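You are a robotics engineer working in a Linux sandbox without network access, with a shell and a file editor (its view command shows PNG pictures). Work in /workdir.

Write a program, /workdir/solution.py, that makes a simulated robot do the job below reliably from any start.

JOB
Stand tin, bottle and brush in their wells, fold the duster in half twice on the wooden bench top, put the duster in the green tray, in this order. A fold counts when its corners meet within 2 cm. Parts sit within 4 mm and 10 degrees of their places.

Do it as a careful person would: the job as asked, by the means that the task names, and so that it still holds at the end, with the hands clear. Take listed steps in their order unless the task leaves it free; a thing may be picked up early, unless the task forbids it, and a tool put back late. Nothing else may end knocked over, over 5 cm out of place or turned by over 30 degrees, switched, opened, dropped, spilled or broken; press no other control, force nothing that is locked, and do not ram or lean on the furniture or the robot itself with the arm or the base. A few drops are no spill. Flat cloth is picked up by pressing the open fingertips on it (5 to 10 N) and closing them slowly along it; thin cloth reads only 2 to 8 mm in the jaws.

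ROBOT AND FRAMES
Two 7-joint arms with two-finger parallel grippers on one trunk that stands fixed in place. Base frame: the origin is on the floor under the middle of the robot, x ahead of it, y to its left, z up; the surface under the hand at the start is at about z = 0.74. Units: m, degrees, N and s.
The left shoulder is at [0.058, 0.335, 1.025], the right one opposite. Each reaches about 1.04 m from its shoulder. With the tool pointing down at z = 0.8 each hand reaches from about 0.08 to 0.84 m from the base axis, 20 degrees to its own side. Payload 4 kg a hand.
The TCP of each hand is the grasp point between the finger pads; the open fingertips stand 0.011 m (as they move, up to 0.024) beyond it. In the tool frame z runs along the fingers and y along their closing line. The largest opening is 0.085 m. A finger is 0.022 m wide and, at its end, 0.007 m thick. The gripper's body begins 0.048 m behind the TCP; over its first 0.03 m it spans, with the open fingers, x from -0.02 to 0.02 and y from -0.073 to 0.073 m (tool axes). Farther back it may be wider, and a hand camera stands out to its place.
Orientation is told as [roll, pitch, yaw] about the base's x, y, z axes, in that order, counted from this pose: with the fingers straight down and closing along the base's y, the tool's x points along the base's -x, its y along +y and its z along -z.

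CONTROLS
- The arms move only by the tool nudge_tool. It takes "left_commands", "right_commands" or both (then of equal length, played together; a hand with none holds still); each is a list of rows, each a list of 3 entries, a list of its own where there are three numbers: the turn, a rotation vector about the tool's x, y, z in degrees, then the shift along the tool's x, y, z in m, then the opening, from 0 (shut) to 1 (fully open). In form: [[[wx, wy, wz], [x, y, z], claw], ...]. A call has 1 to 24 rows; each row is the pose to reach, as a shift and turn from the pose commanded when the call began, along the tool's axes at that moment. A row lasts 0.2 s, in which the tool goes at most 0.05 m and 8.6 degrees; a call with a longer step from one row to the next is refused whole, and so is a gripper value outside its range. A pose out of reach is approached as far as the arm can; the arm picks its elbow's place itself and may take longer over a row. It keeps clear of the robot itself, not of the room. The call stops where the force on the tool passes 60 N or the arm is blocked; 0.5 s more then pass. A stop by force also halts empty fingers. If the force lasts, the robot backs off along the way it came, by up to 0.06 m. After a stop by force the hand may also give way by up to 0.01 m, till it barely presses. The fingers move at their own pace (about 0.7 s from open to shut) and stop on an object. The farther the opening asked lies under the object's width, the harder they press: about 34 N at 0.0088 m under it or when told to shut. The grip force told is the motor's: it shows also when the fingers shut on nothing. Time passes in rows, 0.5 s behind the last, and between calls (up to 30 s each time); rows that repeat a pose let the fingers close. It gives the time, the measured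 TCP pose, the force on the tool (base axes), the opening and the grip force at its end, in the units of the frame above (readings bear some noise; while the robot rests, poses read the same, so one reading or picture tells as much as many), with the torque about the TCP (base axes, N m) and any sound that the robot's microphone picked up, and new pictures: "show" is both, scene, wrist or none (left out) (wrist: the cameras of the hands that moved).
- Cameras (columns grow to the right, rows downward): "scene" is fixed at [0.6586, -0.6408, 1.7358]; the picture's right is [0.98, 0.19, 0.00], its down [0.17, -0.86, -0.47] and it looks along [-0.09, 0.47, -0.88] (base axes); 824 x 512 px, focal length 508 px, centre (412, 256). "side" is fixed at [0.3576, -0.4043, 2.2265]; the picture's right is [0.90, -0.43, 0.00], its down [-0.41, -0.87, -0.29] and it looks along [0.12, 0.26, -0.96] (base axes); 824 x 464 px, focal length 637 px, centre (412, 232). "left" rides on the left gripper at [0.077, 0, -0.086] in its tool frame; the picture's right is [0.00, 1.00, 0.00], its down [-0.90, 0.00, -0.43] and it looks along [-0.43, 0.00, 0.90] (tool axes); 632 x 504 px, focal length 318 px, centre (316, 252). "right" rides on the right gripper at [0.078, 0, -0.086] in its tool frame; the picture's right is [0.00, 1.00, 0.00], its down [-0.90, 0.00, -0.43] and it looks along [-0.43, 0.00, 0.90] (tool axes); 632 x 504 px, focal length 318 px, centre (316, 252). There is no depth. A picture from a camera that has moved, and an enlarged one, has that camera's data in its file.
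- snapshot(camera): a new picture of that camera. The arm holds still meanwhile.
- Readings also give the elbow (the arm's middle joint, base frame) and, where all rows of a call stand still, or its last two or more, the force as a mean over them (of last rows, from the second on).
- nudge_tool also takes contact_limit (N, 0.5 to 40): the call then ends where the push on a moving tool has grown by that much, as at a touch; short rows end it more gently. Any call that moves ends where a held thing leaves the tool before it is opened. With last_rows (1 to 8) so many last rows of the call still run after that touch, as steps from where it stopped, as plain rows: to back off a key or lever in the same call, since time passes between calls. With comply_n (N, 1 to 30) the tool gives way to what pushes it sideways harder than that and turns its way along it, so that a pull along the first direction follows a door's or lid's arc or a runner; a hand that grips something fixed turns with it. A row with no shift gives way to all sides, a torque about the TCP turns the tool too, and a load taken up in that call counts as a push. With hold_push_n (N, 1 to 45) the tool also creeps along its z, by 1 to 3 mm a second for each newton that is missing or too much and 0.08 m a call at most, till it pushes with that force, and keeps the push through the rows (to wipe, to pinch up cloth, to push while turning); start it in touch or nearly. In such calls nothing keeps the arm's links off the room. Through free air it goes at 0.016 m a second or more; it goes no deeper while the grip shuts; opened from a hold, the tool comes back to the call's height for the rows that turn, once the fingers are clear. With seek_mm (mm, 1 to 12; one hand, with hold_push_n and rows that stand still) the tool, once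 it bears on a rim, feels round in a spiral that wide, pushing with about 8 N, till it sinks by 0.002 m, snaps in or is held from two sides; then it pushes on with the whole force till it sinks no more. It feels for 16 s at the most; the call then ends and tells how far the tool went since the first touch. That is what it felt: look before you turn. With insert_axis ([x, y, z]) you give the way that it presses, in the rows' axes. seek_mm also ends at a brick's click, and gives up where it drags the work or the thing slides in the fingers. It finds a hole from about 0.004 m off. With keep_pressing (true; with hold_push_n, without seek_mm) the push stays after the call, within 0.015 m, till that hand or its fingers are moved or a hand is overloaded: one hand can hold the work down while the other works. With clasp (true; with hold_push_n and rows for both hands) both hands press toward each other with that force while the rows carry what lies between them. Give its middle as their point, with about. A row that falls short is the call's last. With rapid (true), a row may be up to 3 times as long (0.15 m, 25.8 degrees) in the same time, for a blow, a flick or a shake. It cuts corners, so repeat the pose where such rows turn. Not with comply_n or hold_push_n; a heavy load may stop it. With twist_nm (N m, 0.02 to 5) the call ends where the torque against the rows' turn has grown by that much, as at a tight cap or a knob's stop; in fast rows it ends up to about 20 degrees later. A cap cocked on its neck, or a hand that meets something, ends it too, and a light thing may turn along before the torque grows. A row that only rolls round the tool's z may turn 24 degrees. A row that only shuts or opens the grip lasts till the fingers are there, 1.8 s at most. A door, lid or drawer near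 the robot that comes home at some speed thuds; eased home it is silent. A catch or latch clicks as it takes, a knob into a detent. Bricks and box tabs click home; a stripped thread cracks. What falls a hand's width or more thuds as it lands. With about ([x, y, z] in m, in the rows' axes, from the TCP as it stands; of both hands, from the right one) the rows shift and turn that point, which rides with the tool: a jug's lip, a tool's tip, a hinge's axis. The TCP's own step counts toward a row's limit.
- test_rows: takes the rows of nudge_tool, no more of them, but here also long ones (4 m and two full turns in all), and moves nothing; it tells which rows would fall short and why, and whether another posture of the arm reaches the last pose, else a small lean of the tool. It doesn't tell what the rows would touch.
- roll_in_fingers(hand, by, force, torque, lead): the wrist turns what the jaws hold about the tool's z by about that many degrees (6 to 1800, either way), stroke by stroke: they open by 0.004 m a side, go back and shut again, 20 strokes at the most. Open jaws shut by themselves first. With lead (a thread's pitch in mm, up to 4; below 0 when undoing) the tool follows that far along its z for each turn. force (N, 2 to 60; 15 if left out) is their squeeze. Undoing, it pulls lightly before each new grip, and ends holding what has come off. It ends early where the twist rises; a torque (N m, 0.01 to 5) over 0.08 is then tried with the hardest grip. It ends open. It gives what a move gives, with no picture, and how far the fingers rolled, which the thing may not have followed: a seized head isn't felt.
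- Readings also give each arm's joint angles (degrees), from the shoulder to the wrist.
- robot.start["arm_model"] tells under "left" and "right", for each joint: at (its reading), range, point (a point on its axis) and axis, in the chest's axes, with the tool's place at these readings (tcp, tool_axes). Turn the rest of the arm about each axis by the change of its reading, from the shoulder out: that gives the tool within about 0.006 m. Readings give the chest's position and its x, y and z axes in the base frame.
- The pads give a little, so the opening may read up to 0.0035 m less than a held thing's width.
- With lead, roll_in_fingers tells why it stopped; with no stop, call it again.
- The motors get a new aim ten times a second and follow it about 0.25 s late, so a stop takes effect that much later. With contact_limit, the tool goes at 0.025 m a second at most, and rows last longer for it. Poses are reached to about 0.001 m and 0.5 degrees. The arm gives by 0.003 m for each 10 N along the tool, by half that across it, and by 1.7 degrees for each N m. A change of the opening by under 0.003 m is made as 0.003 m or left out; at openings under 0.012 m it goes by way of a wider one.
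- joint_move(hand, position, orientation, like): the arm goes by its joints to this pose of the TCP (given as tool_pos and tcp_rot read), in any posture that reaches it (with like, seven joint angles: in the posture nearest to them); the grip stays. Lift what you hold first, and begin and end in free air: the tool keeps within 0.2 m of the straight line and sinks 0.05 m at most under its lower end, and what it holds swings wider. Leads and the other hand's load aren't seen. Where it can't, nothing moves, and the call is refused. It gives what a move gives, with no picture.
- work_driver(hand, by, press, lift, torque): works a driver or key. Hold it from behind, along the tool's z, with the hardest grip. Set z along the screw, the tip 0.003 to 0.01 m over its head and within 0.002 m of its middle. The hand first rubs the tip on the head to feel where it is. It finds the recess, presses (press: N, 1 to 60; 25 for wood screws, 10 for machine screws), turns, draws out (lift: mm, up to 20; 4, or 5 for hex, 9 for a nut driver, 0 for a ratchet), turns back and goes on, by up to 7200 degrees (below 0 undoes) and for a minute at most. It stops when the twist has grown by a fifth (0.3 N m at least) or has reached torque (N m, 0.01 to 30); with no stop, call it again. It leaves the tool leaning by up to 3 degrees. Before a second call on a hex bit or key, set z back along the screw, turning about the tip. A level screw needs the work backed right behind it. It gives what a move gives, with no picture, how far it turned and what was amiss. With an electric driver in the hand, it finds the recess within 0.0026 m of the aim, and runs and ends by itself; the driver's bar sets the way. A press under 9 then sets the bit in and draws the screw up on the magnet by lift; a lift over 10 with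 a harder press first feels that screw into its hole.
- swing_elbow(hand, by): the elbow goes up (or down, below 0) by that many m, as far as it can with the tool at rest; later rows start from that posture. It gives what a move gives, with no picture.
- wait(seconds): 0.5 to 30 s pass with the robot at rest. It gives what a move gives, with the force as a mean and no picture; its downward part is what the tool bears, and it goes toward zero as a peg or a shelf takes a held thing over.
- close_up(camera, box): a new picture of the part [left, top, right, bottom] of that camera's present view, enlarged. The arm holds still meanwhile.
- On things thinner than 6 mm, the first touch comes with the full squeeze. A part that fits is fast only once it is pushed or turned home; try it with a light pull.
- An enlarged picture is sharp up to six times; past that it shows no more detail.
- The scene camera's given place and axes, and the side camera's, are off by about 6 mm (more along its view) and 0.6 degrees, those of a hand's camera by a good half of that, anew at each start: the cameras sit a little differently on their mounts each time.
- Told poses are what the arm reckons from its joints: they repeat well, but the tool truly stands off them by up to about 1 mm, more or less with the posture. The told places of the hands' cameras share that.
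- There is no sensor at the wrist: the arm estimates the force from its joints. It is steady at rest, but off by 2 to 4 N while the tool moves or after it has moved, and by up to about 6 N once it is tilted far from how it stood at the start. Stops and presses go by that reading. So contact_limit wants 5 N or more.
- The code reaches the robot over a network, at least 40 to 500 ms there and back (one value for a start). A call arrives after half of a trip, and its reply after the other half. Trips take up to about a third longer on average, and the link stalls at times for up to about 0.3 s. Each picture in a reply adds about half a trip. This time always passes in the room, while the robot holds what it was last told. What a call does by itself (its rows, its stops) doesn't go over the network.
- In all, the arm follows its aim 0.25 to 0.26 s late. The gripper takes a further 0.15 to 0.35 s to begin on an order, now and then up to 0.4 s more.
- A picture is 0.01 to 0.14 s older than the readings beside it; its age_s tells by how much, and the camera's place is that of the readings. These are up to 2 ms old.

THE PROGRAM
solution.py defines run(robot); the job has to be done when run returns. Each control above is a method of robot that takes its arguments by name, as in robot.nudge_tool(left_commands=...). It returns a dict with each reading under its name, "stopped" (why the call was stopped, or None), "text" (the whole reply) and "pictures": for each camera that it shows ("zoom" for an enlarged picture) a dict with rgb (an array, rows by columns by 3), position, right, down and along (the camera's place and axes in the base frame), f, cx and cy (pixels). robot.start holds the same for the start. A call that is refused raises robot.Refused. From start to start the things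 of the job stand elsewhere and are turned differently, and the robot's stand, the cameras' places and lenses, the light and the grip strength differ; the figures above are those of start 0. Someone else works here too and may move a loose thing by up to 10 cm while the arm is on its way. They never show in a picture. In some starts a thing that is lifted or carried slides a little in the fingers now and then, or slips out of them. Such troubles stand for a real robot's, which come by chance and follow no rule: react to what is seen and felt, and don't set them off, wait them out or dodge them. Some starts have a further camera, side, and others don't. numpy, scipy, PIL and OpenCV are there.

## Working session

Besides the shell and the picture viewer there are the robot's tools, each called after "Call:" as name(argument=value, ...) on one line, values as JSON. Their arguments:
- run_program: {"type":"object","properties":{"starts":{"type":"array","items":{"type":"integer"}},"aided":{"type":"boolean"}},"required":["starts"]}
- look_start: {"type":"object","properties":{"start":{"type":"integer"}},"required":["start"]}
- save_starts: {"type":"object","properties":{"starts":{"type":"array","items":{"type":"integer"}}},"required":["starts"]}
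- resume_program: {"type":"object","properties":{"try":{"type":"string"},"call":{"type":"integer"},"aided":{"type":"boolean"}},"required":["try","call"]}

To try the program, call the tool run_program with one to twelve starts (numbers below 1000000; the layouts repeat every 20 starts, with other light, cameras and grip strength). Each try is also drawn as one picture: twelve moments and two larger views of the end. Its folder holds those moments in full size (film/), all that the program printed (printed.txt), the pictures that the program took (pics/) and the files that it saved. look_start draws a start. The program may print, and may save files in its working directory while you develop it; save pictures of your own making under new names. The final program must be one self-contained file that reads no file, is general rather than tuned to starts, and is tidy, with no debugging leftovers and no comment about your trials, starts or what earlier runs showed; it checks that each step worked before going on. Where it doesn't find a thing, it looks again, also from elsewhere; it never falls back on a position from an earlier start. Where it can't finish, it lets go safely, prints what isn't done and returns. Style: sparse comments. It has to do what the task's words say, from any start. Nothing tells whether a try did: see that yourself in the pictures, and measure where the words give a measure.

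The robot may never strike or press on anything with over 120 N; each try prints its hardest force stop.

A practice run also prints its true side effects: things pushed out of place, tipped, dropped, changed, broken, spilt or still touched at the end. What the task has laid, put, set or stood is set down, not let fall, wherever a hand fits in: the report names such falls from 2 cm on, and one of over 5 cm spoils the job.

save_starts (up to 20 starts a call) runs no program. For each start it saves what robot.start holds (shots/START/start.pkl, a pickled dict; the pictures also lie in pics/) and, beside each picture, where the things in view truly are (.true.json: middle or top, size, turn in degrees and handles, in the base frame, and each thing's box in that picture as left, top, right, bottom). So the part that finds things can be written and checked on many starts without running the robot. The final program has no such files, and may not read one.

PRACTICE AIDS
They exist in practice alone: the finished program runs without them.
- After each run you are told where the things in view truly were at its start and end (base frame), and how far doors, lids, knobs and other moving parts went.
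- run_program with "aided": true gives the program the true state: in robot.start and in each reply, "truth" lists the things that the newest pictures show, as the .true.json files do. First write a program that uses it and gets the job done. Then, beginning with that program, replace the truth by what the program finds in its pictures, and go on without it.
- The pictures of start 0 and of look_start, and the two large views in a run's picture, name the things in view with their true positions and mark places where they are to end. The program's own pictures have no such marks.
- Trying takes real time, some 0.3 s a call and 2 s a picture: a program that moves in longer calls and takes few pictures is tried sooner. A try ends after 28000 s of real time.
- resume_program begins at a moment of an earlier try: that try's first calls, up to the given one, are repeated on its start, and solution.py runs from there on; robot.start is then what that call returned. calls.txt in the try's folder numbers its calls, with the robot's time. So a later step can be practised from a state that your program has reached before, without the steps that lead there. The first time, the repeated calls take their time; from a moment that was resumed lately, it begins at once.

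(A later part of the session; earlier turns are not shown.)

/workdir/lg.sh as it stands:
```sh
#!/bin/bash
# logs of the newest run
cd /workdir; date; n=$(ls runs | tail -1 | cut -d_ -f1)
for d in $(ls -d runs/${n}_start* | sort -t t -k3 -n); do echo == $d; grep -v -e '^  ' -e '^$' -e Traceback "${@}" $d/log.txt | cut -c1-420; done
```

Call:
run_program(starts=[11,31,71,91,111,131,191,211])

```text
start 11: the program ran to its end; ended at 85 s after 28 calls; force stops 0; side effects: none; picture: runs/043_start11/film.png
truly, at the start (base frame, m): green tray middle [0.593, -0.261, 0.752], turned -25.0 degrees; polish tin middle [0.736, 0.301, 0.758], turned -75.0 degrees; oil bottle middle [0.497, 0.343, 0.789], turned 33.0 degrees; track brush middle [0.658, 0.37, 0.783], turned -75.0 degrees; duster middle [0.54, 0.11, 0.742], its own corners [[0.365, 0.249, 0.741], [0.398, -0.061, 0.741], [0.715, -0.026, 0.742], [0.679, 0.27, 0.741]], 98% lying open; wooden bench top top [0.561, 0.025, 0.74], turned 90.0 degrees; green tray top [0.556, -0.244, 0.744], turned -25.0 degrees; guide block middle [0.545, 0.505, 0.751], turned -90.0 degrees; guide block middle [0.615, 0.505, 0.751], turned -90.0 degrees; sash stile middle [0.615, 0.58, 0.8], turned -180.0 degrees; sash roller middle [0.52, 0.59, 0.758], turned -90.0 degrees; roller carton middle [0.425, -0.46, 0.75], turned 0.0 degrees
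truly, at the end (base frame, m): green tray middle [0.593, -0.261, 0.752], turned -25.0 degrees; polish tin middle [0.736, 0.301, 0.758], turned -75.0 degrees; oil bottle middle [0.497, 0.343, 0.789], turned 33.0 degrees; track brush middle [0.658, 0.37, 0.783], turned -75.0 degrees; duster middle [0.54, 0.11, 0.742], its own corners [[0.365, 0.249, 0.741], [0.398, -0.061, 0.741], [0.715, -0.026, 0.742], [0.679, 0.27, 0.741]], 98% lying open; wooden bench top top [0.561, 0.025, 0.74], turned 90.0 degrees; green tray top [0.556, -0.244, 0.744], turned -25.0 degrees
truly, parts that move: brown card box right front ear turns from 90 (shut) to 0 (open) degrees: -0 at the start, -0 to -0 on the way, -0 at the end; brown card box inner wall turns from 90 (shut) to 0 (open) degrees: -0 at the start, -0 to -0 on the way, -0 at the end; brown card box wall top turns from 90 (shut) to 0 (open) degrees: -0 at the start, -0 to -0 on the way, -0 at the end; brown card box front wall turns from 90 (shut) to 0 (open) degrees: -0 at the start, -0 to -0 on the way, -0 at the end; brown card box right side turns from 90 (shut) to 0 (open) degrees: 0 at the start, 0 to 0 on the way, 0 at the end; brown card box left front ear turns from 90 (shut) to 0 (open) degrees: -0 at the start, -0 to -0 on the way, -0 at the end

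start 31: the program ran to its end; ended at 58 s after 26 calls; force stops 0; side effects: none; picture: runs/043_start31/film.png
truly, at the start (base frame, m): green tray middle [0.593, -0.261, 0.752], turned -25.0 degrees; polish tin middle [0.736, 0.301, 0.758], turned -75.0 degrees; oil bottle middle [0.497, 0.343, 0.789], turned 33.0 degrees; track brush middle [0.658, 0.37, 0.783], turned -75.0 degrees; duster middle [0.54, 0.11, 0.742], its own corners [[0.365, 0.249, 0.741], [0.398, -0.061, 0.741], [0.715, -0.026, 0.742], [0.679, 0.27, 0.741]], 98% lying open; wooden bench top top [0.561, 0.025, 0.74], turned 90.0 degrees; green tray top [0.556, -0.244, 0.744], turned -25.0 degrees; guide block middle [0.545, 0.505, 0.751], turned -90.0 degrees; guide block middle [0.615, 0.505, 0.751], turned -90.0 degrees; rivet carton middle [0.56, -0.46, 0.748], turned 0.0 degrees; roller carton middle [0.425, -0.46, 0.75], turned 0.0 degrees; sash stile middle [0.615, 0.58, 0.8], turned -180.0 degrees
truly, at the end (base frame, m): green tray middle [0.593, -0.261, 0.752], turned -25.0 degrees; polish tin middle [0.736, 0.301, 0.758], turned -75.0 degrees; oil bottle middle [0.497, 0.343, 0.789], turned 33.0 degrees; track brush middle [0.658, 0.37, 0.783], turned -75.0 degrees; duster middle [0.54, 0.11, 0.742], its own corners [[0.365, 0.249, 0.741], [0.398, -0.061, 0.741], [0.715, -0.026, 0.742], [0.679, 0.27, 0.741]], 98% lying open; wooden bench top top [0.561, 0.025, 0.74], turned 90.0 degrees
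truly, parts that move: brown card box right front ear turns from 90 (shut) to 0 (open) degrees: -0 at the start, -0 to -0 on the way, -0 at the end; brown card box inner wall turns from 90 (shut) to 0 (open) degrees: -0 at the start, -0 to -0 on the way, -0 at the end; brown card box wall top turns from 90 (shut) to 0 (open) degrees: -0 at the start, -0 to -0 on the way, -0 at the end; brown card box front wall turns from 90 (shut) to 0 (open) degrees: -0 at the start, -0 to -0 on the way, -0 at the end; brown card box right side turns from 90 (shut) to 0 (open) degrees: 0 at the start, 0 to 0 on the way, 0 at the end; brown card box left front ear turns from 90 (shut) to 0 (open) degrees: -0 at the start, -0 to -0 on the way, -0 at the end

start 71: the program ran to its end; ended at 75 s after 28 calls; force stops 0; side effects: none; picture: runs/043_start71/film.png
truly, at the start (base frame, m): green tray middle [0.593, -0.261, 0.752], turned -25.0 degrees; polish tin middle [0.736, 0.301, 0.758], turned -75.0 degrees; oil bottle middle [0.497, 0.343, 0.789], turned 33.0 degrees; track brush middle [0.658, 0.37, 0.783], turned -75.0 degrees; duster middle [0.54, 0.11, 0.742], its own corners [[0.365, 0.249, 0.741], [0.398, -0.061, 0.741], [0.715, -0.026, 0.742], [0.679, 0.27, 0.741]], 98% lying open; wooden bench top top [0.561, 0.025, 0.74], turned 90.0 degrees; green tray top [0.556, -0.244, 0.744], turned -25.0 degrees; guide block middle [0.545, 0.505, 0.751], turned -90.0 degrees; guide block middle [0.615, 0.505, 0.751], turned -90.0 degrees; sash stile middle [0.615, 0.58, 0.8], turned -180.0 degrees; sash roller middle [0.52, 0.59, 0.758], turned -90.0 degrees
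truly, at the end (base frame, m): green tray middle [0.593, -0.261, 0.752], turned -25.0 degrees; polish tin middle [0.736, 0.301, 0.758], turned -75.0 degrees; oil bottle middle [0.497, 0.343, 0.789], turned 33.0 degrees; track brush middle [0.658, 0.37, 0.783], turned -75.0 degrees; duster middle [0.54, 0.11, 0.742], its own corners [[0.365, 0.249, 0.741], [0.398, -0.061, 0.741], [0.715, -0.026, 0.742], [0.679, 0.27, 0.741]], 98% lying open; wooden bench top top [0.561, 0.025, 0.74], turned 90.0 degrees; green tray top [0.556, -0.244, 0.744], turned -25.0 degrees
truly, parts that move: brown card box right front ear turns from 90 (shut) to 0 (open) degrees: -0 at the start, -0 to -0 on the way, -0 at the end; brown card box inner wall turns from 90 (shut) to 0 (open) degrees: -0 at the start, -0 to -0 on the way, -0 at the end

start 91: the program ran to its end; ended at 60 s after 28 calls; force stops 0; side effects: none; picture: runs/043_start91/film.png
truly, at the start (base frame, m): green tray middle [0.592, -0.261, 0.752], turned -25.0 degrees; polish tin middle [0.736, 0.301, 0.758], turned -75.0 degrees; oil bottle middle [0.498, 0.342, 0.789], turned 33.0 degrees; track brush middle [0.659, 0.369, 0.783], turned -75.0 degrees; duster middle [0.54, 0.11, 0.742], its own corners [[0.365, 0.249, 0.741], [0.398, -0.061, 0.741], [0.715, -0.026, 0.742], [0.68, 0.269, 0.741]], 98% lying open; wooden bench top top [0.561, 0.025, 0.74], turned 90.0 degrees; green tray top [0.556, -0.244, 0.744], turned -25.0 degrees; guide block middle [0.545, 0.505, 0.751], turned -90.0 degrees; guide block middle [0.615, 0.505, 0.751], turned -90.0 degrees; sash stile middle [0.615, 0.58, 0.8], turned -180.0 degrees; rivet carton middle [0.56, -0.46, 0.748], turned 0.0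 degrees; roller carton middle [0.425, -0.46, 0.75], turned 0.0 degrees; sash roller middle [0.52, 0.59, 0.758], turned -90.0 degrees; sash stile middle [0.615, 0.665, 0.8], turned -180.0 degrees
truly, at the end (base frame, m): green tray middle [0.592, -0.261, 0.752], turned -25.0 degrees; polish tin middle [0.736, 0.301, 0.758], turned -75.0 degrees; oil bottle middle [0.498, 0.342, 0.789], turned 33.0 degrees; track brush middle [0.659, 0.369, 0.783], turned -75.0 degrees; duster middle [0.54, 0.11, 0.742], its own corners [[0.365, 0.249, 0.741], [0.398, -0.061, 0.741], [0.715, -0.026, 0.742], [0.68, 0.269, 0.741]], 98% lying open; wooden bench top top [0.561, 0.025, 0.74], turned 90.0 degrees; green tray top [0.556, -0.244, 0.744], turned -25.0 degrees
truly, parts that move: brown card box right front ear turns from 90 (shut) to 0 (open) degrees: -0 at the start, -0 to -0 on the way, -0 at the end; brown card box inner wall turns from 90 (shut) to 0 (open) degrees: -0 at the start, -0 to -0 on the way, -0 at the end; brown card box wall top turns from 90 (shut) to 0 (open) degrees: -0 at the start, -0 to -0 on the way, -0 at the end; brown card box front wall turns from 90 (shut) to 0 (open) degrees: -0 at the start, -0 to -0 on the way, -0 at the end; brown card box right side turns from 90 (shut) to 0 (open) degrees: 0 at the start, 0 to 0 on the way, 0 at the end

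start 111: the program ran to its end; ended at 79 s after 30 calls; force stops 0; side effects: duster is still touched; picture: runs/043_start111/film.png
truly, at the start (base frame, m): green tray middle [0.592, -0.261, 0.752], turned -25.0 degrees; polish tin middle [0.736, 0.301, 0.758], turned -75.0 degrees; oil bottle middle [0.498, 0.342, 0.789], turned 33.0 degrees; track brush middle [0.659, 0.369, 0.783], turned -75.0 degrees; duster middle [0.54, 0.11, 0.742], its own corners [[0.365, 0.249, 0.741], [0.398, -0.061, 0.741], [0.715, -0.026, 0.742], [0.68, 0.269, 0.741]], 98% lying open; wooden bench top top [0.561, 0.025, 0.74], turned 90.0 degrees; green tray top [0.556, -0.244, 0.744], turned -25.0 degrees; guide block middle [0.545, 0.505, 0.751], turned -90.0 degrees; guide block middle [0.615, 0.505, 0.751], turned -90.0 degrees; sash stile middle [0.615, 0.58, 0.8], turned -180.0 degrees; sash roller middle [0.52, 0.59, 0.758], turned -90.0 degrees
truly, at the end (base frame, m): green tray middle [0.592, -0.261, 0.752], turned -25.0 degrees; polish tin middle [0.736, 0.301, 0.758], turned -75.0 degrees; oil bottle middle [0.498, 0.342, 0.789], turned 33.0 degrees; track brush middle [0.659, 0.369, 0.783], turned -75.0 degrees; duster middle [0.54, 0.109, 0.742], its own corners [[0.365, 0.249, 0.741], [0.399, -0.064, 0.741], [0.716, -0.026, 0.742], [0.679, 0.269, 0.741]], 98% lying open; wooden bench top top [0.561, 0.025, 0.74], turned 90.0 degrees; green tray top [0.556, -0.244, 0.744], turned -25.0 degrees; guide block middle [0.545, 0.505, 0.751], turned -90.0 degrees; guide block middle [0.615, 0.505, 0.751], turned -90.0 degrees
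truly, parts that move: brown card box right front ear turns from 90 (shut) to 0 (open) degrees: -0 at the start, -0 to -0 on the way, -0 at the end; brown card box inner wall turns from 90 (shut) to 0 (open) degrees: -0 at the start, -0 to -0 on the way, -0 at the end; brown card box wall top turns from 90 (shut) to 0 (open) degrees: -0 at the start, -0 to -0 on the way, -0 at the end; brown card box front wall turns from 90 (shut) to 0 (open) degrees: -0 at the start, -0 to -0 on the way, -0 at the end; brown card box right side turns from 90 (shut) to 0 (open) degrees: 0 at the start, 0 to 0 on the way, 0 at the end; brown card box left front ear turns from 90 (shut) to 0 (open) degrees: -0 at the start, -0 to -0 on the way, -0 at the end

start 131: the program ran to its end; ended at 61 s after 28 calls; force stops 0; side effects: none; picture: runs/043_start131/film.png
truly, at the start (base frame, m): green tray middle [0.593, -0.261, 0.752], turned -25.0 degrees; polish tin middle [0.736, 0.301, 0.758], turned -75.0 degrees; oil bottle middle [0.497, 0.343, 0.789], turned 33.0 degrees; track brush middle [0.658, 0.37, 0.783], turned -75.0 degrees; duster middle [0.54, 0.11, 0.742], its own corners [[0.365, 0.249, 0.741], [0.398, -0.061, 0.741], [0.715, -0.026, 0.742], [0.679, 0.27, 0.741]], 98% lying open; wooden bench top top [0.561, 0.025, 0.74], turned 90.0 degrees; green tray top [0.556, -0.244, 0.744], turned -25.0 degrees; guide block middle [0.545, 0.505, 0.751], turned -90.0 degrees; guide block middle [0.615, 0.505, 0.751], turned -90.0 degrees; rivet carton middle [0.56, -0.46, 0.748], turned 0.0 degrees; roller carton middle [0.425, -0.46, 0.75], turned 0.0 degrees; sash stile middle [0.615, 0.58, 0.8], turned -180.0 degrees; sash roller middle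 [0.52, 0.59, 0.758], turned -90.0 degrees
truly, at the end (base frame, m): green tray middle [0.593, -0.261, 0.752], turned -25.0 degrees; polish tin middle [0.736, 0.301, 0.758], turned -75.0 degrees; oil bottle middle [0.497, 0.343, 0.789], turned 33.0 degrees; track brush middle [0.658, 0.37, 0.783], turned -75.0 degrees; duster middle [0.54, 0.11, 0.742], its own corners [[0.365, 0.249, 0.741], [0.398, -0.061, 0.741], [0.715, -0.026, 0.742], [0.679, 0.27, 0.741]], 98% lying open; wooden bench top top [0.561, 0.025, 0.74], turned 90.0 degrees; green tray top [0.556, -0.244, 0.744], turned -25.0 degrees
truly, parts that move: brown card box right front ear turns from 90 (shut) to 0 (open) degrees: -0 at the start, -0 to -0 on the way, -0 at the end; brown card box inner wall turns from 90 (shut) to 0 (open) degrees: -0 at the start, -0 to -0 on the way, -0 at the end; brown card box wall top turns from 90 (shut) to 0 (open) degrees: -0 at the start, -0 to -0 on the way, -0 at the end; brown card box front wall turns from 90 (shut) to 0 (open) degrees: -0 at the start, -0 to -0 on the way, -0 at the end; brown card box right side turns from 90 (shut) to 0 (open) degrees: 0 at the start, 0 to 0 on the way, 0 at the end; brown card box left front ear turns from 90 (shut) to 0 (open) degrees: -0 at the start, -0 to -0 on the way, -0 at the end

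start 191: the program ran to its end; ended at 67 s after 28 calls; force stops 0; side effects: none; picture: runs/043_start191/film.png
truly, at the start (base frame, m): green tray middle [0.593, -0.261, 0.752], turned -25.0 degrees; polish tin middle [0.736, 0.301, 0.758], turned -75.0 degrees; oil bottle middle [0.497, 0.343, 0.789], turned 33.0 degrees; track brush middle [0.658, 0.37, 0.783], turned -75.0 degrees; duster middle [0.54, 0.11, 0.742], its own corners [[0.365, 0.249, 0.741], [0.398, -0.061, 0.741], [0.715, -0.026, 0.742], [0.679, 0.27, 0.741]], 98% lying open; wooden bench top top [0.561, 0.025, 0.74], turned 90.0 degrees; green tray top [0.556, -0.244, 0.744], turned -25.0 degrees; guide block middle [0.545, 0.505, 0.751], turned -90.0 degrees; guide block middle [0.615, 0.505, 0.751], turned -90.0 degrees; sash stile middle [0.615, 0.58, 0.8], turned -180.0 degrees; sash roller middle [0.52, 0.59, 0.758], turned -90.0 degrees; sash stile middle [0.615, 0.665, 0.8], turned -180.0 degrees
truly, at the end (base frame, m): green tray middle [0.593, -0.261, 0.752], turned -25.0 degrees; polish tin middle [0.736, 0.301, 0.758], turned -75.0 degrees; oil bottle middle [0.497, 0.343, 0.789], turned 33.0 degrees; track brush middle [0.658, 0.37, 0.783], turned -75.0 degrees; duster middle [0.54, 0.11, 0.742], its own corners [[0.365, 0.249, 0.741], [0.398, -0.061, 0.741], [0.715, -0.026, 0.742], [0.679, 0.27, 0.741]], 98% lying open; wooden bench top top [0.561, 0.025, 0.74], turned 90.0 degrees; green tray top [0.556, -0.244, 0.744], turned -25.0 degrees
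truly, parts that move: brown card box right front ear turns from 90 (shut) to 0 (open) degrees: -0 at the start, -0 to -0 on the way, -0 at the end; brown card box inner wall turns from 90 (shut) to 0 (open) degrees: -0 at the start, -0 to -0 on the way, -0 at the end; brown card box wall top turns from 90 (shut) to 0 (open) degrees: -0 at the start, -0 to -0 on the way, -0 at the end; brown card box front wall turns from 90 (shut) to 0 (open) degrees: -0 at the start, -0 to -0 on the way, -0 at the end; brown card box right side turns from 90 (shut) to 0 (open) degrees: 0 at the start, 0 to 0 on the way, 0 at the end; brown card box left front ear turns from 90 (shut) to 0 (open) degrees: -0 at the start, -0 to -0 on the way, -0 at the end

start 211: the program ran to its end; ended at 69 s after 28 calls; force stops 0; side effects: none; picture: runs/043_start211/film.png
truly, at the start (base frame, m): green tray middle [0.593, -0.261, 0.752], turned -25.0 degrees; polish tin middle [0.736, 0.301, 0.758], turned -75.0 degrees; oil bottle middle [0.497, 0.343, 0.789], turned 33.0 degrees; track brush middle [0.658, 0.37, 0.783], turned -75.0 degrees; duster middle [0.54, 0.11, 0.742], its own corners [[0.365, 0.249, 0.741], [0.398, -0.061, 0.741], [0.715, -0.026, 0.742], [0.679, 0.27, 0.741]], 98% lying open; wooden bench top top [0.561, 0.025, 0.74], turned 90.0 degrees; green tray top [0.556, -0.244, 0.744], turned -25.0 degrees; guide block middle [0.545, 0.505, 0.751], turned -90.0 degrees; guide block middle [0.615, 0.505, 0.751], turned -90.0 degrees; sash stile middle [0.615, 0.58, 0.8], turned -180.0 degrees; sash roller middle [0.52, 0.59, 0.758], turned -90.0 degrees; sash stile middle [0.615, 0.665, 0.8], turned -180.0 degrees; sash roller middle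 [0.52, 0.675, 0.758], turned -90.0 degrees; roller carton middle [0.425, -0.46, 0.75], turned 0.0 degrees
truly, at the end (base frame, m): green tray middle [0.593, -0.261, 0.752], turned -25.0 degrees; polish tin middle [0.736, 0.301, 0.758], turned -75.0 degrees; oil bottle middle [0.497, 0.343, 0.789], turned 33.0 degrees; track brush middle [0.658, 0.37, 0.783], turned -75.0 degrees; duster middle [0.54, 0.11, 0.742], its own corners [[0.365, 0.249, 0.741], [0.398, -0.061, 0.741], [0.715, -0.026, 0.742], [0.679, 0.27, 0.741]], 98% lying open; wooden bench top top [0.561, 0.025, 0.74], turned 90.0 degrees; green tray top [0.556, -0.244, 0.744], turned -25.0 degrees
truly, parts that move: brown card box inner wall turns from 90 (shut) to 0 (open) degrees: -0 at the start, -0 to -0 on the way, -0 at the end; brown card box wall top turns from 90 (shut) to 0 (open) degrees: -0 at the start, -0 to -0 on the way, -0 at the end; brown card box front wall turns from 90 (shut) to 0 (open) degrees: -0 at the start, -0 to -0 on the way, -0 at the end; brown card box left front ear turns from 90 (shut) to 0 (open) degrees: -0 at the start, -0 to -0 on the way, -0 at the end
```

```bash
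cd /workdir && ./lg.sh | cut -c1-200
```

```text
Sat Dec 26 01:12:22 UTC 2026
== runs/043_start11
V 0.4 0.08 -20 0
OFF 8s left 26 18 [ 545.   40. 1090.] 180 [10.  0.] [175 -49  90  66  60 102 -47] None left hand out of reach, approached as far as the arm can: row 6 (row 6: joint 1 at its end (1 is at the shoulder)
OFF 8s right 1 0 [ 330. -550. 1000.] -200 [0. 0.] [-33   8   8 106  -2  65  21] None left hand out of reach, approached as far as the arm can: row 6 (row 6: joint 1 at its end (1 is at the shoulder); 
16s unwind left
OFF 32s left 47 0 [662.  40. 936.] 180 [-10.   0.] [ 24  76   4   1  -8 112 -25] None left hand out of reach, approached as far as the arm can: row 5 (row 5: joint 4 at its end (1 is at the shoulder);
OFF 32s right 35 0 [534.  40. 935.] -180 [20.  0.] [ 40  38  -9  85  27  46 -63] None left hand out of reach, approached as far as the arm can: row 5 (row 5: joint 4 at its end (1 is at the shoulder);
lift 40 38 -9 85 27 46 -63 E[ 261 -169 1358]
way0 72 46 7 74 29 27 -111 E[ 158  -42 1316] 4.4s
 r 75 44 12 83 30 20 -115 E[ 139  -50 1329] 1.5s
 r 79 42 17 91 32 14 -118 E[ 121  -55 1338] 1.4s
 r 83 41 23 99 32 8 -121 E[ 100  -57 1342] 1.6s
 r 88 42 30 106 31 0 -123 E[  77  -46 1335] 1.3s
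 r 92 45 36 113 29 -8 -122 E[  55  -31 1321] 1.6s
 r 93 47 36 120 15 -16 -110 E[  53  -22 1311] 2.2s
 r 94 50 37 125 12 -24 -109 E[  47   -5 1291] 1.5s
 r 93 51 36 133 7 -33 -104 E[  50   -3 1289] 1.3s
left 43 52 3 82 9 62 -26 E[ 305  108 1285]
OFF 76s left 36 0 [662.  40. 936.] 180 [-10.   0.] [ 24  76 -60   1  56 112 -26] None left hand out of reach, approached as far as the arm can: row 5 (row 5: joint 4 at its end (1 is at the shoulder);
OFF 76s right 23 0 [534.  40. 935.] -180 [20.  0.] [ 47  37   3  84  16  46 -54] None left hand out of reach, approached as far as the arm can: row 5 (row 5: joint 4 at its end (1 is at the shoulder);
way0 78 47 19 74 12 25 -99 E[ 129  -28 1310] 3.8s
lay 94 51 36 133 8 -33 -106 E[  47   -1 1287] 4.4s
== runs/043_start31
V 0.46 0.04 -20 0
OFF 18s left 51 0 [662.  40. 936.] 180 [-10.   0.] [ 24  76 -13   2   9 110 -25] None left hand out of reach, approached as far as the arm can: row 4 (row 4: joint 4 at its end (1 is at the shoulder);
OFF 18s right 47 0 [534.  40. 935.] -180 [20.  0.] [ 41  39  -6  86  26  45 -63] None left hand out of reach, approached as far as the arm can: row 4 (row 4: joint 4 at its end (1 is at the shoulder);
lift 41 39 -6 86 26 45 -63 E[ 261 -161 1354]
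way0 65 45 8 77 23 22 -100 E[ 189  -63 1323] 3.3s
 r 67 42 11 86 24 16 -102 E[ 176  -71 1336] 1.1s
 r 69 41 15 93 24 10 -104 E[ 162  -75 1343] 1.1s
 r 73 40 20 101 24 3 -105 E[ 144  -74 1348] 1.1s
 r 75 40 24 108 23 -4 -105 E[ 138  -68 1345] 1.2s
 r 78 42 30 114 27 -13 -111 E[ 123  -50 1333] 1.3s
 r 81 46 34 120 23 -21 -109 E[ 112  -30 1315] 1.2s
 r 81 49 35 126 20 -31 -107 E[ 118  -14 1297] 1.4s
 r 80 51 36 134 18 -40 -103 E[ 126   -7 1287] 1.1s
left 36 61 -10 62 20 75 -31 E[ 360  118 1231]
OFF 50s left 43 0 [662.  40. 936.] 180 [-10.   0.] [ 24  76  -4   1  -1 112 -25] None left hand out of reach, approached as far as the arm can: row 5 (row 5: joint 4 at its end (1 is at the shoulder);
OFF 50s right 27 0 [534.  40. 935.] -180 [20.  0.] [ 20  45 -46  83  55  61 -81] None left hand out of reach, approached as far as the arm can: row 5 (row 5: joint 4 at its end (1 is at the shoulder);
way0 44 50 -33 76 72 38 -131 E[ 292 -112 1300] 3.3s
lay 11 74 -67 132 134 75 -175 E[ 457 -262 1146] 4.1s
== runs/043_start71
V 0.4 0.08 -20 -0.04
OFF 21s left 46 0 [662.  40. 936.] 180 [-10.   0.] [ 24  76 -13   2   9 111 -26] None left hand out of reach, approached as far as the arm can: row 5 (row 5: joint 4 at its end (1 is at the shoulder);
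OFF 21s right 28 0 [534.  40. 935.] -180 [20.  0.] [ 44  37  -1  84  21  46 -58] None left hand out of reach, approached as far as the arm can: row 5 (row 5: joint 4 at its end (1 is at the shoulder);
lift 44 37 -1 84 21 46 -58 E[ 245 -157 1361]
way0 76 46 15 75 18 25 -103 E[ 139  -35 1314] 4.5s
swung 92 53 48 76 -38 28 -62 E[  55    8 1276] time: 28.7 left_tool_pos: [0.546, 0.2965, 0.926] left_tcp_rot: [-15.0, -9.7, 161.3] left_wrist_force
 r 94 50 46 84 -39 22 -59 E[  48   -5 1292] 2.2s
 r 93 47 42 92 -40 15 -56 E[  51  -21 1310] 2.1s
 r 92 44 38 99 -40 8 -53 E[  57  -37 1326] 1.3s
 r 87 42 29 106 -41 -1 -50 E[  79  -47 1335] 1.6s
 r 82 42 21 112 -39 -9 -51 E[ 103  -53 1339] 1.6s
 r 76 42 12 118 -34 -19 -54 E[ 134  -56 1336] 1.5s
 r 72 45 6 125 -30 -30 -58 E[ 158  -49 1322] 1.6s
 r 70 46 3 132 -27 -37 -61 E[ 171  -50 1319] 1.4s
left 35 53 -12 82 22 64 -36 E[ 337  144 1281]
OFF 61s right 82 4 [534.  40. 883.] -180 [20.  0.] [175 -61  94  99  79  83 -96] None right hand out of reach, approached as far as the arm can: row 15 (row 15: joint 1 at its end (1 is at the shoulde
OFF 62s left 47 0 [662.  40. 814.] 180 [-10.   0.] [ 23  74  -6  13   2 103 -25] None right hand out of reach, approached as far as the arm can: row 1 (row 1: joint 1 at its end (1 is at the shoulder)
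OFF 62s right 120 4 [534.  40. 813.] -180 [20.  0.] [175 -61  94  99  79  83 -96] None right hand out of reach, approached as far as the arm can: row 1 (row 1: joint 1 at its end (1 is at the shoulder
OFF 64s left 51 0 [662.  40. 794.] 180 [-10.   0.] [ 23  73  -6  17   2  99 -25] None right hand out of reach, approached as far as the arm can: row 1 (row 1: joint 1 at its end (1 is at the shoulder)
OFF 64s right 134 4 [534.  40. 793.] -180 [20.  0.] [175 -61  94  99  79  83 -96] None right hand out of reach, approached as far as the arm can: row 1 (row 1: joint 1 at its end (1 is at the shoulder
OFF 67s left 69 0 [662.  40. 936.] 180 [-10.   0.] [ 28  75  57  11 -58 108 -19] None right hand out of reach, approached as far as the arm can: row 1 (row 1: joint 1 at its end (1 is at the shoulder)
OFF 67s right 86 4 [534.  40. 935.] -180 [20.  0.] [176 -61  94  98  79  83 -96] None right hand out of reach, approached as far as the arm can: row 1 (row 1: joint 1 at its end (1 is at the shoulder)
OFF 69s left 271 24 [545. 297. 926.] 160 [-4. 18.] [ 33  72  62  25 -58 105 -11] None right hand out of reach, approached as far as the arm can: row 1 (row 1: joint 1 at its end (1 is at the shoulder)
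OFF 69s right 379 35 [422. 334. 922.] -200 [31. 26.] [175 -61  94  99  79  83 -96] None right hand out of reach, approached as far as the arm can: row 1 (row 1: joint 1 at its end (1 is at the shoulde
way0 175 -61 94 99 79 83 -96 E[ 425 -348 1234] 1.5s
OFF 75s left 213 23 [456.  53. 774.] 160 [-4. 18.] [ 15  69 -43  30  36  97 -33] the arm fell short right hand out of reach, approached as far as the arm can: row 1 (row 1: joint 1 at its end (1 is at
OFF 75s right 252 35 [334.  90. 770.] -200 [31. 26.] [175 -64  90  99  82  86 -98] the arm fell short right hand out of reach, approached as far as the arm can: row 1 (row 1: joint 1 at its end (1 is 
lay 175 -64 90 99 82 86 -98 E[ 436 -350 1214] 4.8s
== runs/043_start91
V 0.46 0.04 -20 -0.04
OFF 18s left 45 0 [662.  40. 936.] 180 [-10.   0.] [ 24  75   0   3  -5 110 -25] None left hand out of reach, approached as far as the arm can: row 5 (row 5: joint 4 at its end (1 is at the shoulder);
OFF 18s right 35 0 [534.  40. 935.] -180 [20.  0.] [ 36  39 -15  84  32  48 -67] None left hand out of reach, approached as far as the arm can: row 5 (row 5: joint 4 at its end (1 is at the shoulder);
lift 36 39 -15 84 32 48 -67 E[ 274 -180 1355]
way0 61 45 -1 77 37 24 -110 E[ 208  -73 1323] 3.3s
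swung 40 52 -42 76 79 44 -132 E[ 317 -122 1285] time: 24.1 left_tool_pos: [0.6047, 0.2565, 0.9267] left_tcp_rot: [-15.4, -10.0, 161.7] left_wrist_fo
 r 39 49 -40 84 83 40 -140 E[ 311 -137 1302] 1.0s
 r 38 47 -38 92 88 36 -148 E[ 305 -150 1316] 1.3s
 r 37 45 -36 99 94 35 -156 E[ 298 -159 1327] 1.0s
 r 35 45 -36 106 106 34 -169 E[ 305 -165 1325] 1.3s
 r 29 50 -45 113 116 43 -176 E[ 344 -184 1298] 1.2s
 r 20 60 -57 118 124 56 -175 E[ 401 -211 1242] 1.1s
 r 16 69 -63 124 130 67 -175 E[ 438 -233 1184] 1.3s
 r 11 74 -67 131 134 76 -175 E[ 457 -259 1144] 1.2s
left 41 60 2 62 9 73 -23 E[ 337   94 1236]
OFF 52s left 45 0 [662.  40. 936.] 180 [-10.   0.] [ 24  76 -23   2  19 111 -25] None left hand out of reach, approached as far as the arm can: row 5 (row 5: joint 4 at its end (1 is at the shoulder);
OFF 52s right 24 0 [534.  40. 935.] -180 [20.  0.] [ 11  58 -73  83  75  78 -90] None left hand out of reach, approached as far as the arm can: row 5 (row 5: joint 4 at its end (1 is at the shoulder);
way0 33 63 -67 75 97 60 -134 E[ 378 -137 1222] 3.1s
lay 8 87 -80 131 135 88 -163 E[ 477 -283 1051] 4.1s
== runs/043_start111
V 0.55 0.08 -10 -0.04
OFF 7s left 23 15 [ 545.   40. 1090.] 180 [10.  0.] [175 -48  92  67  59 100 -50] None left hand out of reach, approached as far as the arm can: row 7 (row 7: joint 1 at its end (1 is at the shoulder)
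OFF 7s right 1 1 [ 330. -550. 1000.] -200 [0. 0.] [-20   8  22 107  -4  66  24] None left hand out of reach, approached as far as the arm can: row 7 (row 7: joint 1 at its end (1 is at the shoulder); 
16s unwind left
OFF 32s left 48 0 [662.  40. 936.] 180 [-10.   0.] [ 24  76  -9   1   5 111 -25] None left hand out of reach, approached as far as the arm can: row 5 (row 5: joint 4 at its end (1 is at the shoulder);
OFF 32s right 24 0 [534.  40. 935.] -180 [20.  0.] [ 30  39 -25  84  40  53 -71] None left hand out of reach, approached as far as the arm can: row 5 (row 5: joint 4 at its end (1 is at the shoulder);
lift 30 39 -25 84 40 53 -71 E[ 291 -201 1352]
way0 47 53 -21 63 41 30 -93 E[ 293  -89 1279] 4.0s
swung 37 60 -49 62 72 42 -107 E[ 355 -119 1239] time: 37.6 left_tool_pos: [0.6559, 0.3189, 0.9253] left_tcp_rot: [-15.1, -9.6, 171.3] left_wrist_for
 r 34 57 -47 71 75 37 -113 E[ 356 -141 1256] 1.8s
 r 31 54 -44 80 79 32 -120 E[ 353 -161 1275] 1.3s
 r 29 52 -42 86 84 29 -126 E[ 352 -176 1286] 1.2s
 r 28 51 -38 94 96 23 -140 E[ 348 -184 1295] 1.3s
 r 25 52 -38 100 111 24 -154 E[ 361 -197 1288] 2.1s
 r 18 57 -46 106 123 31 -160 E[ 394 -228 1260] 1.4s
 r 11 64 -54 110 129 39 -158 E[ 429 -268 1217] 1.3s
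 r 3 69 -60 116 134 46 -156 E[ 451 -317 1181] 1.3s
left 30 69 -4 42 14 85 -25 E[ 404  141 1177]
OFF 70s left 52 0 [662.  40. 936.] 180 [-10.   0.] [ 24  77  -6   1   2 111 -25] None left hand out of reach, approached as far as the arm can: row 4 (row 4: joint 4 at its end (1 is at the shoulder);
OFF 70s right 47 0 [534.  40. 935.] -180 [20.  0.] [ 13  56 -66  84  73  72 -90] None left hand out of reach, approached as far as the arm can: row 4 (row 4: joint 4 at its end (1 is at the shoulder);
way0 33 66 -65 61 86 52 -109 E[ 386 -129 1199] 3.2s
lay -1 78 -72 116 132 56 -144 E[ 471 -348 1115] 4.2s
== runs/043_start131
V 0.4 0.08 -20 -0.09
OFF 20s left 48 0 [662.  40. 936.] 180 [-10.   0.] [ 24  77 -18   1  13 111 -26] None left hand out of reach, approached as far as the arm can: row 5 (row 5: joint 4 at its end (1 is at the shoulder);
OFF 20s right 24 1 [534.  40. 935.] -180 [20.  0.] [ 10  63 -80  82  81  85 -90] None left hand out of reach, approached as far as the arm can: row 5 (row 5: joint 4 at its end (1 is at the shoulder);
lift 10 63 -80 82 81 85 -90 E[ 427 -275 1224]
way0 40 68 -74 72 103 70 -137 E[ 364  -91 1191] 3.4s
swung 39 81 -97 73 121 86 -131 E[ 390  -79 1100] time: 25.2 left_tool_pos: [0.5469, 0.2985, 0.9258] left_tcp_rot: [-15.1, -9.9, 161.3] left_wrist_for
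 r 36 82 -97 81 122 89 -136 E[ 404  -98 1094] 1.2s
 r 32 82 -96 90 122 90 -140 E[ 418 -118 1090] 1.0s
 r 30 83 -96 97 123 92 -145 E[ 428 -133 1081] 0.9s
 r 28 85 -94 104 124 94 -149 E[ 435 -145 1070] 1.0s
 r 26 87 -93 110 127 95 -154 E[ 444 -160 1051] 1.2s
 r 24 90 -91 117 130 97 -158 E[ 449 -169 1032] 1.3s
 r 22 92 -87 123 133 99 -162 E[ 453 -180 1015] 1.2s
 r 21 94 -86 130 134 103 -167 E[ 457 -191 1002] 1.0s
left 34 53 -13 81 22 64 -36 E[ 341  146 1279]
OFF 52s left 40 1 [662.  40. 936.] 180 [-10.   0.] [ 24  75 -12   3   8 110 -25] None left hand out of reach, approached as far as the arm can: row 5 (row 5: joint 4 at its end (1 is at the shoulder);
OFF 52s right 23 0 [534.  40. 935.] -180 [20.  0.] [ 11  58 -74  83  77  80 -90] None left hand out of reach, approached as far as the arm can: row 5 (row 5: joint 4 at its end (1 is at the shoulder);
way0 41 64 -68 73 98 65 -138 E[ 352  -93 1214] 3.5s
lay 21 87 -80 130 132 96 -173 E[ 456 -189 1053] 3.9s
== runs/043_start191
V 0.4 0.08 -20 -0.15
OFF 19s left 51 0 [662.  40. 936.] 180 [-10.   0.] [ 24  77 -16   1  12 111 -25] None left hand out of reach, approached as far as the arm can: row 4 (row 4: joint 4 at its end (1 is at the shoulder);
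OFF 19s right 47 0 [534.  40. 935.] -180 [20.  0.] [ 46  38   1  86  19  43 -57] None left hand out of reach, approached as far as the arm can: row 4 (row 4: joint 4 at its end (1 is at the shoulder);
lift 46 38 1 86 19 43 -57 E[ 245 -147 1355]
way0 78 47 17 74 14 25 -101 E[ 132  -30 1311] 3.5s
swung 39 71 -80 72 107 74 -136 E[ 374  -91 1171] time: 27.1 left_tool_pos: [0.5441, 0.2967, 0.9259] left_tcp_rot: [-14.9, -10.0, 161.5] left_wrist_fo
 r 35 70 -80 81 109 75 -142 E[ 387 -110 1173] 1.2s
 r 32 70 -80 89 110 74 -147 E[ 397 -129 1178] 1.1s
 r 30 70 -80 97 112 76 -152 E[ 406 -144 1178] 1.2s
 r 28 70 -78 104 115 77 -158 E[ 412 -152 1171] 1.3s
 r 26 72 -77 110 119 78 -164 E[ 422 -163 1158] 1.4s
 r 26 74 -74 117 123 80 -170 E[ 428 -165 1145] 1.4s
 r 23 81 -77 123 128 87 -172 E[ 445 -176 1095] 1.4s
 r 22 85 -78 130 132 94 -175 E[ 453 -185 1066] 1.1s
left 33 53 -15 82 24 64 -38 E[ 343  152 1280]
OFF 56s left 48 0 [662.  40. 936.] 180 [-10.   0.] [ 24  76  -7   3   2 110 -25] None left hand out of reach, approached as far as the arm can: row 5 (row 5: joint 4 at its end (1 is at the shoulder);
OFF 56s right 28 0 [534.  40. 935.] -180 [20.  0.] [ 11  59 -74  82  77  80 -90] None left hand out of reach, approached as far as the arm can: row 5 (row 5: joint 4 at its end (1 is at the shoulder);
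way0 40 64 -68 73 98 65 -138 E[ 352  -94 1215] 3.6s
lay 21 100 -91 131 137 109 -162 E[ 451 -191  957] 4.2s
== runs/043_start211
V 0.46 0.04 -20 -0.15
OFF 20s left 48 0 [662.  40. 936.] 180 [-10.   0.] [ 24  76   9   1 -13 111 -25] None left hand out of reach, approached as far as the arm can: row 5 (row 5: joint 4 at its end (1 is at the shoulder);
OFF 20s right 39 0 [534.  40. 935.] -180 [20.  0.] [ 36  39 -14  84  32  48 -67] None left hand out of reach, approached as far as the arm can: row 5 (row 5: joint 4 at its end (1 is at the shoulder);
lift 36 39 -14 84 32 48 -67 E[ 276 -178 1353]
way0 62 45 0 77 35 24 -109 E[ 206  -71 1323] 3.7s
swung 30 70 -80 76 106 70 -131 E[ 405 -140 1173] time: 27.4 left_tool_pos: [0.6052, 0.2576, 0.9261] left_tcp_rot: [-15.0, -9.9, 161.3] left_wrist_for
 r 27 70 -80 84 108 70 -137 E[ 415 -162 1177] 1.3s
 r 24 69 -80 92 110 70 -142 E[ 423 -183 1180] 1.3s
 r 20 69 -80 99 112 71 -147 E[ 431 -204 1179] 1.3s
 r 18 70 -78 106 116 71 -153 E[ 437 -216 1173] 1.5s
 r 16 72 -77 112 120 73 -158 E[ 447 -231 1158] 1.5s
 r 14 74 -75 118 125 74 -163 E[ 454 -241 1143] 1.7s
 r 12 77 -73 124 130 76 -167 E[ 461 -253 1126] 1.3s
 r 8 86 -78 131 134 87 -165 E[ 476 -279 1064] 1.4s
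left 42 60 4 62 8 73 -23 E[ 333   88 1234]
OFF 59s left 42 0 [662.  40. 936.] 180 [-10.   0.] [ 24  76 -18   1  14 112 -25] None left hand out of reach, approached as far as the arm can: row 5 (row 5: joint 4 at its end (1 is at the shoulder);
OFF 59s right 24 0 [534.  40. 935.] -180 [20.  0.] [ 12  57 -71  82  74  77 -89] None left hand out of reach, approached as far as the arm can: row 5 (row 5: joint 4 at its end (1 is at the shoulder);
way0 33 62 -65 75 95 59 -133 E[ 373 -136 1228] 3.3s
lay 8 97 -88 132 137 98 -155 E[ 476 -287  981] 4.3s
```

```bash
cd /workdir && for d in runs/040_* runs/041_*; do echo $(basename $d) $(grep -m1 '^V' $d/log.txt | cut -c1-40) '|' $(grep -e '^off' -e ' pinch w' $d/log.txt | tail -n +2 | sed -E 's/^[0-9]+s pinch w//; s/top[0-9]+ 0-3\([^)]*\) 1-2\([^)]*\) len/L/; s/^off /;o/' | tr '\n' ' '); done
```

```text
040_start112 V (2.5, 21, 23, 15, (10, 20)) | 5.5/6.7 L 285 285 4.5/2.0 L 280 290 2.0/3.2 L 271 277 2.7/3.2 L 278 282
040_start119 V (2.5, 21, 23, 15, (10, 20)) | 6.0/6.5 L 285 285 2.0/2.5 L 267 284 2.7/2.7 L 268 278 2.5/2.7 L 270 303
040_start12 V (2.5, 21, 23, 9, (10, 20)) | 3.6/4.8 L 283 284 6.9/5.1 L 285 284 3.3/4.8 L 289 284 3.9/3.9 L 265 281
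040_start19 V (2.5, 21, 23, 9, (10, 20)) | 2.1/2.3 L 279 293 3.6/2.3 L 276 297 3.6/4.7 L 255 270 2.9/3.9 L 263 274
040_start32 V (2.5, 13, 15, 15, (10, 20)) | 4.0/3.2 L 280 279 3.2/2.9 L 273 278 7.6/7.6 L 286 283 3.2/4.9 L 280 280
040_start39 V (2.5, 13, 15, 15, (10, 20)) | 6.4/4.0 L 283 282 2.4/4.0 L 265 281 2.8/2.4 L 272 281 2.4/2.8 L 269 276
040_start52 V (5.5, 8, 23, 9, (10, 20)) | 4.4/2.3 L 280 286 3.6/2.3 L 275 309 2.9/2.9 L 245 283 2.1/2.3 L 252 297
040_start59 V (5.5, 8, 23, 9, (10, 20)) | 2.3/2.3 L 278 284 2.9/2.3 L 274 295 3.6/2.3 L 273 298 3.6/2.9 L 265 303
040_start72 V (5.5, 8, 12, 15, (10, 20)) | 2.1/8.0 L 288 284 2.3/4.4 L 274 279 3.2/2.1 L 283 289 5.5/0.0 L 280 281
040_start79 V (5.5, 8, 12, 15, (10, 20)) | 4.4/2.7 L 281 282 2.1/2.7 L 260 282 2.3/3.6 L 245 278 2.7/2.7 L 248 278
040_start92 V (5.5, 12, 30, 9, (10, 20)) | 4.0/2.4 L 279 282 2.4/2.4 L 262 282 9.6/3.2 L 259 281 3.2/2.4 L 280 302
040_start99 V (5.5, 12, 30, 9, (10, 20)) | 2.8/0.0 L 295 293 4.4/3.2 L 245 253 10.0/4.8 L 232 247 6.8/3.2 L 243 253
041_start112 V (60, 18, [0, 4, -4, 8]) | ;o0 10.0/6.5 L 257 265 ;o4 3.5/4.0 L 250 262 ;o-4 3.2/3.5 L 249 255 ;o8 2.0/3.5 L 241 254
041_start119 V (60, 18, [0, 4, -4, 8]) | ;o0 10.5/7.5 L 258 273 ;o-4 3.5/5.3 L 239 269 ;o4 2.0/4.5 L 241 263 ;o8 1.5/3.2 L 225 239
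041_start12 V (40, 18, [-2, -4, 0, 2]) | ;o-2 2.4/5.1 L 279 281 ;o-4 3.3/4.5 L 282 283 ;o0 5.7/5.1 L 282 282 ;o2 8.4/3.9 L 281 281
041_start19 V (40, 18, [-2, -4, 0, 2]) | ;o-2 3.6/4.4 L 282 281 ;o0 3.9/6.0 L 283 281 ;o-4 5.7/3.9 L 269 270 ;o2 2.9/8.3 L 270 258
041_start32 V (46, 18, [0, 4, -4, 8]) | ;o0 3.6/4.3 L 283 283 ;o4 4.0/5.9 L 283 282 ;o-4 2.3/2.9 L 271 278 ;o8 3.6/4.0 L 266 280
041_start39 V (46, 18, [0, 4, -4, 8]) | ;o0 2.4/4.0 L 267 280 ;o-4 10.4/8.0 L 244 270 ;o4 2.4/11.6 L 256 283 ;o8 6.8/3.6 L 254 281
041_start52 V (52, 18, [0, 4, -4, 8]) | ;o0 4.4/4.7 L 282 282 ;o4 3.1/4.4 L 260 273 ;o-4 7.5/3.6 L 250 264 ;o8 3.1/3.9 L 227 264
041_start59 V (52, 18, [0, 4, -4, 8]) | ;o0 2.3/2.9 L 246 284 ;o-4 2.9/10.4 L 243 280 ;o4 3.9/3.6 L 228 265 ;o8 3.9/3.6 L 206 249
041_start72 V (34, 18, [0, -3, 3, -6]) | ;o0 3.2/7.1 L 285 284 ;o-3 2.1/3.7 L 285 285 ;o3 2.1/7.6 L 283 281 ;o-6 2.1/1.6 L 272 288
041_start79 V (34, 18, [0, -3, 3, -6]) | ;o0 2.1/3.6 L 280 279 ;o3 1.7/5.7 L 267 278 ;o-3 2.1/2.3 L 283 300 ;o-6 1.7/2.1 L 279 303
041_start92 V (40, 25, [0, 3, -3, 6]) | ;o0 4.0/4.4 L 281 284 ;o3 5.2/4.8 L 264 278 ;o-3 3.2/6.4 L 279 280 ;o6 4.8/4.4 L 263 269
041_start99 V (40, 25, [0, 3, -3, 6]) | ;o0 4.4/4.0 L 281 280 ;o-3 5.6/5.6 L 264 273 ;o3 6.4/7.2 L 274 281 ;o6 4.8/2.0 L 268 275
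```

```bash
cd /workdir && grep -c "take False" runs/039_*/log.txt runs/042_*/log.txt | grep -v ':0'; grep -h -i -e moved -e 'take False' runs/025_*/log.txt runs/039_*/log.txt | cut -c1-150 | head -20; cat runs/042_start247/printed.txt | head; grep -c 'folds 0' runs/039_*/log.txt runs/042_*/log.txt | grep -v ':1'; for s in 247 256 254 258; do grep -e 'folds 0' -e take runs/042_start$s/log.txt | cut -c1-100; done
```

```text
Stopped: row 1 steps farther than a row can; nothing moved. Not done: stand the brush in its well, fold the duster twice, put the duster in the tray
202s MOVED
runs/039_start205/log.txt:0
20s tin take True left [-22.  -0.] 176 
52s bottle take True right [-22.  -0.] -124 
78s brush take True left [-0. -0.] 187 
122s brush take True right [-0. -0.] -160 
144s seen [322.8 309.3] 0.95 yaw5 folds 0 top23
20s tin take True right [-0. -0.] -130 
59s tin take True right [-0. -0.] -187 
80s bottle take True right [-37.  -0.] -157 
107s brush take True right [-22.  -0.] -142 
125s seen [322.7 310.2] 0.95 yaw9 folds 0 top22
20s tin take True right [-12.  -0.] -133 
44s bottle take True right [-12.  -0.] -125 
67s brush take True right [-37.  -0.] -142 
88s seen [322.2 308.3] 0.95 yaw5 folds 0 top22
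18s tin take True right [-44.  -0.] -163 
42s bottle take True right [-12.  -0.] -130 
75s brush take True right [-30.  -0.] -162 
94s seen [321.3 308.7] 0.95 yaw5 folds 0 top23
```

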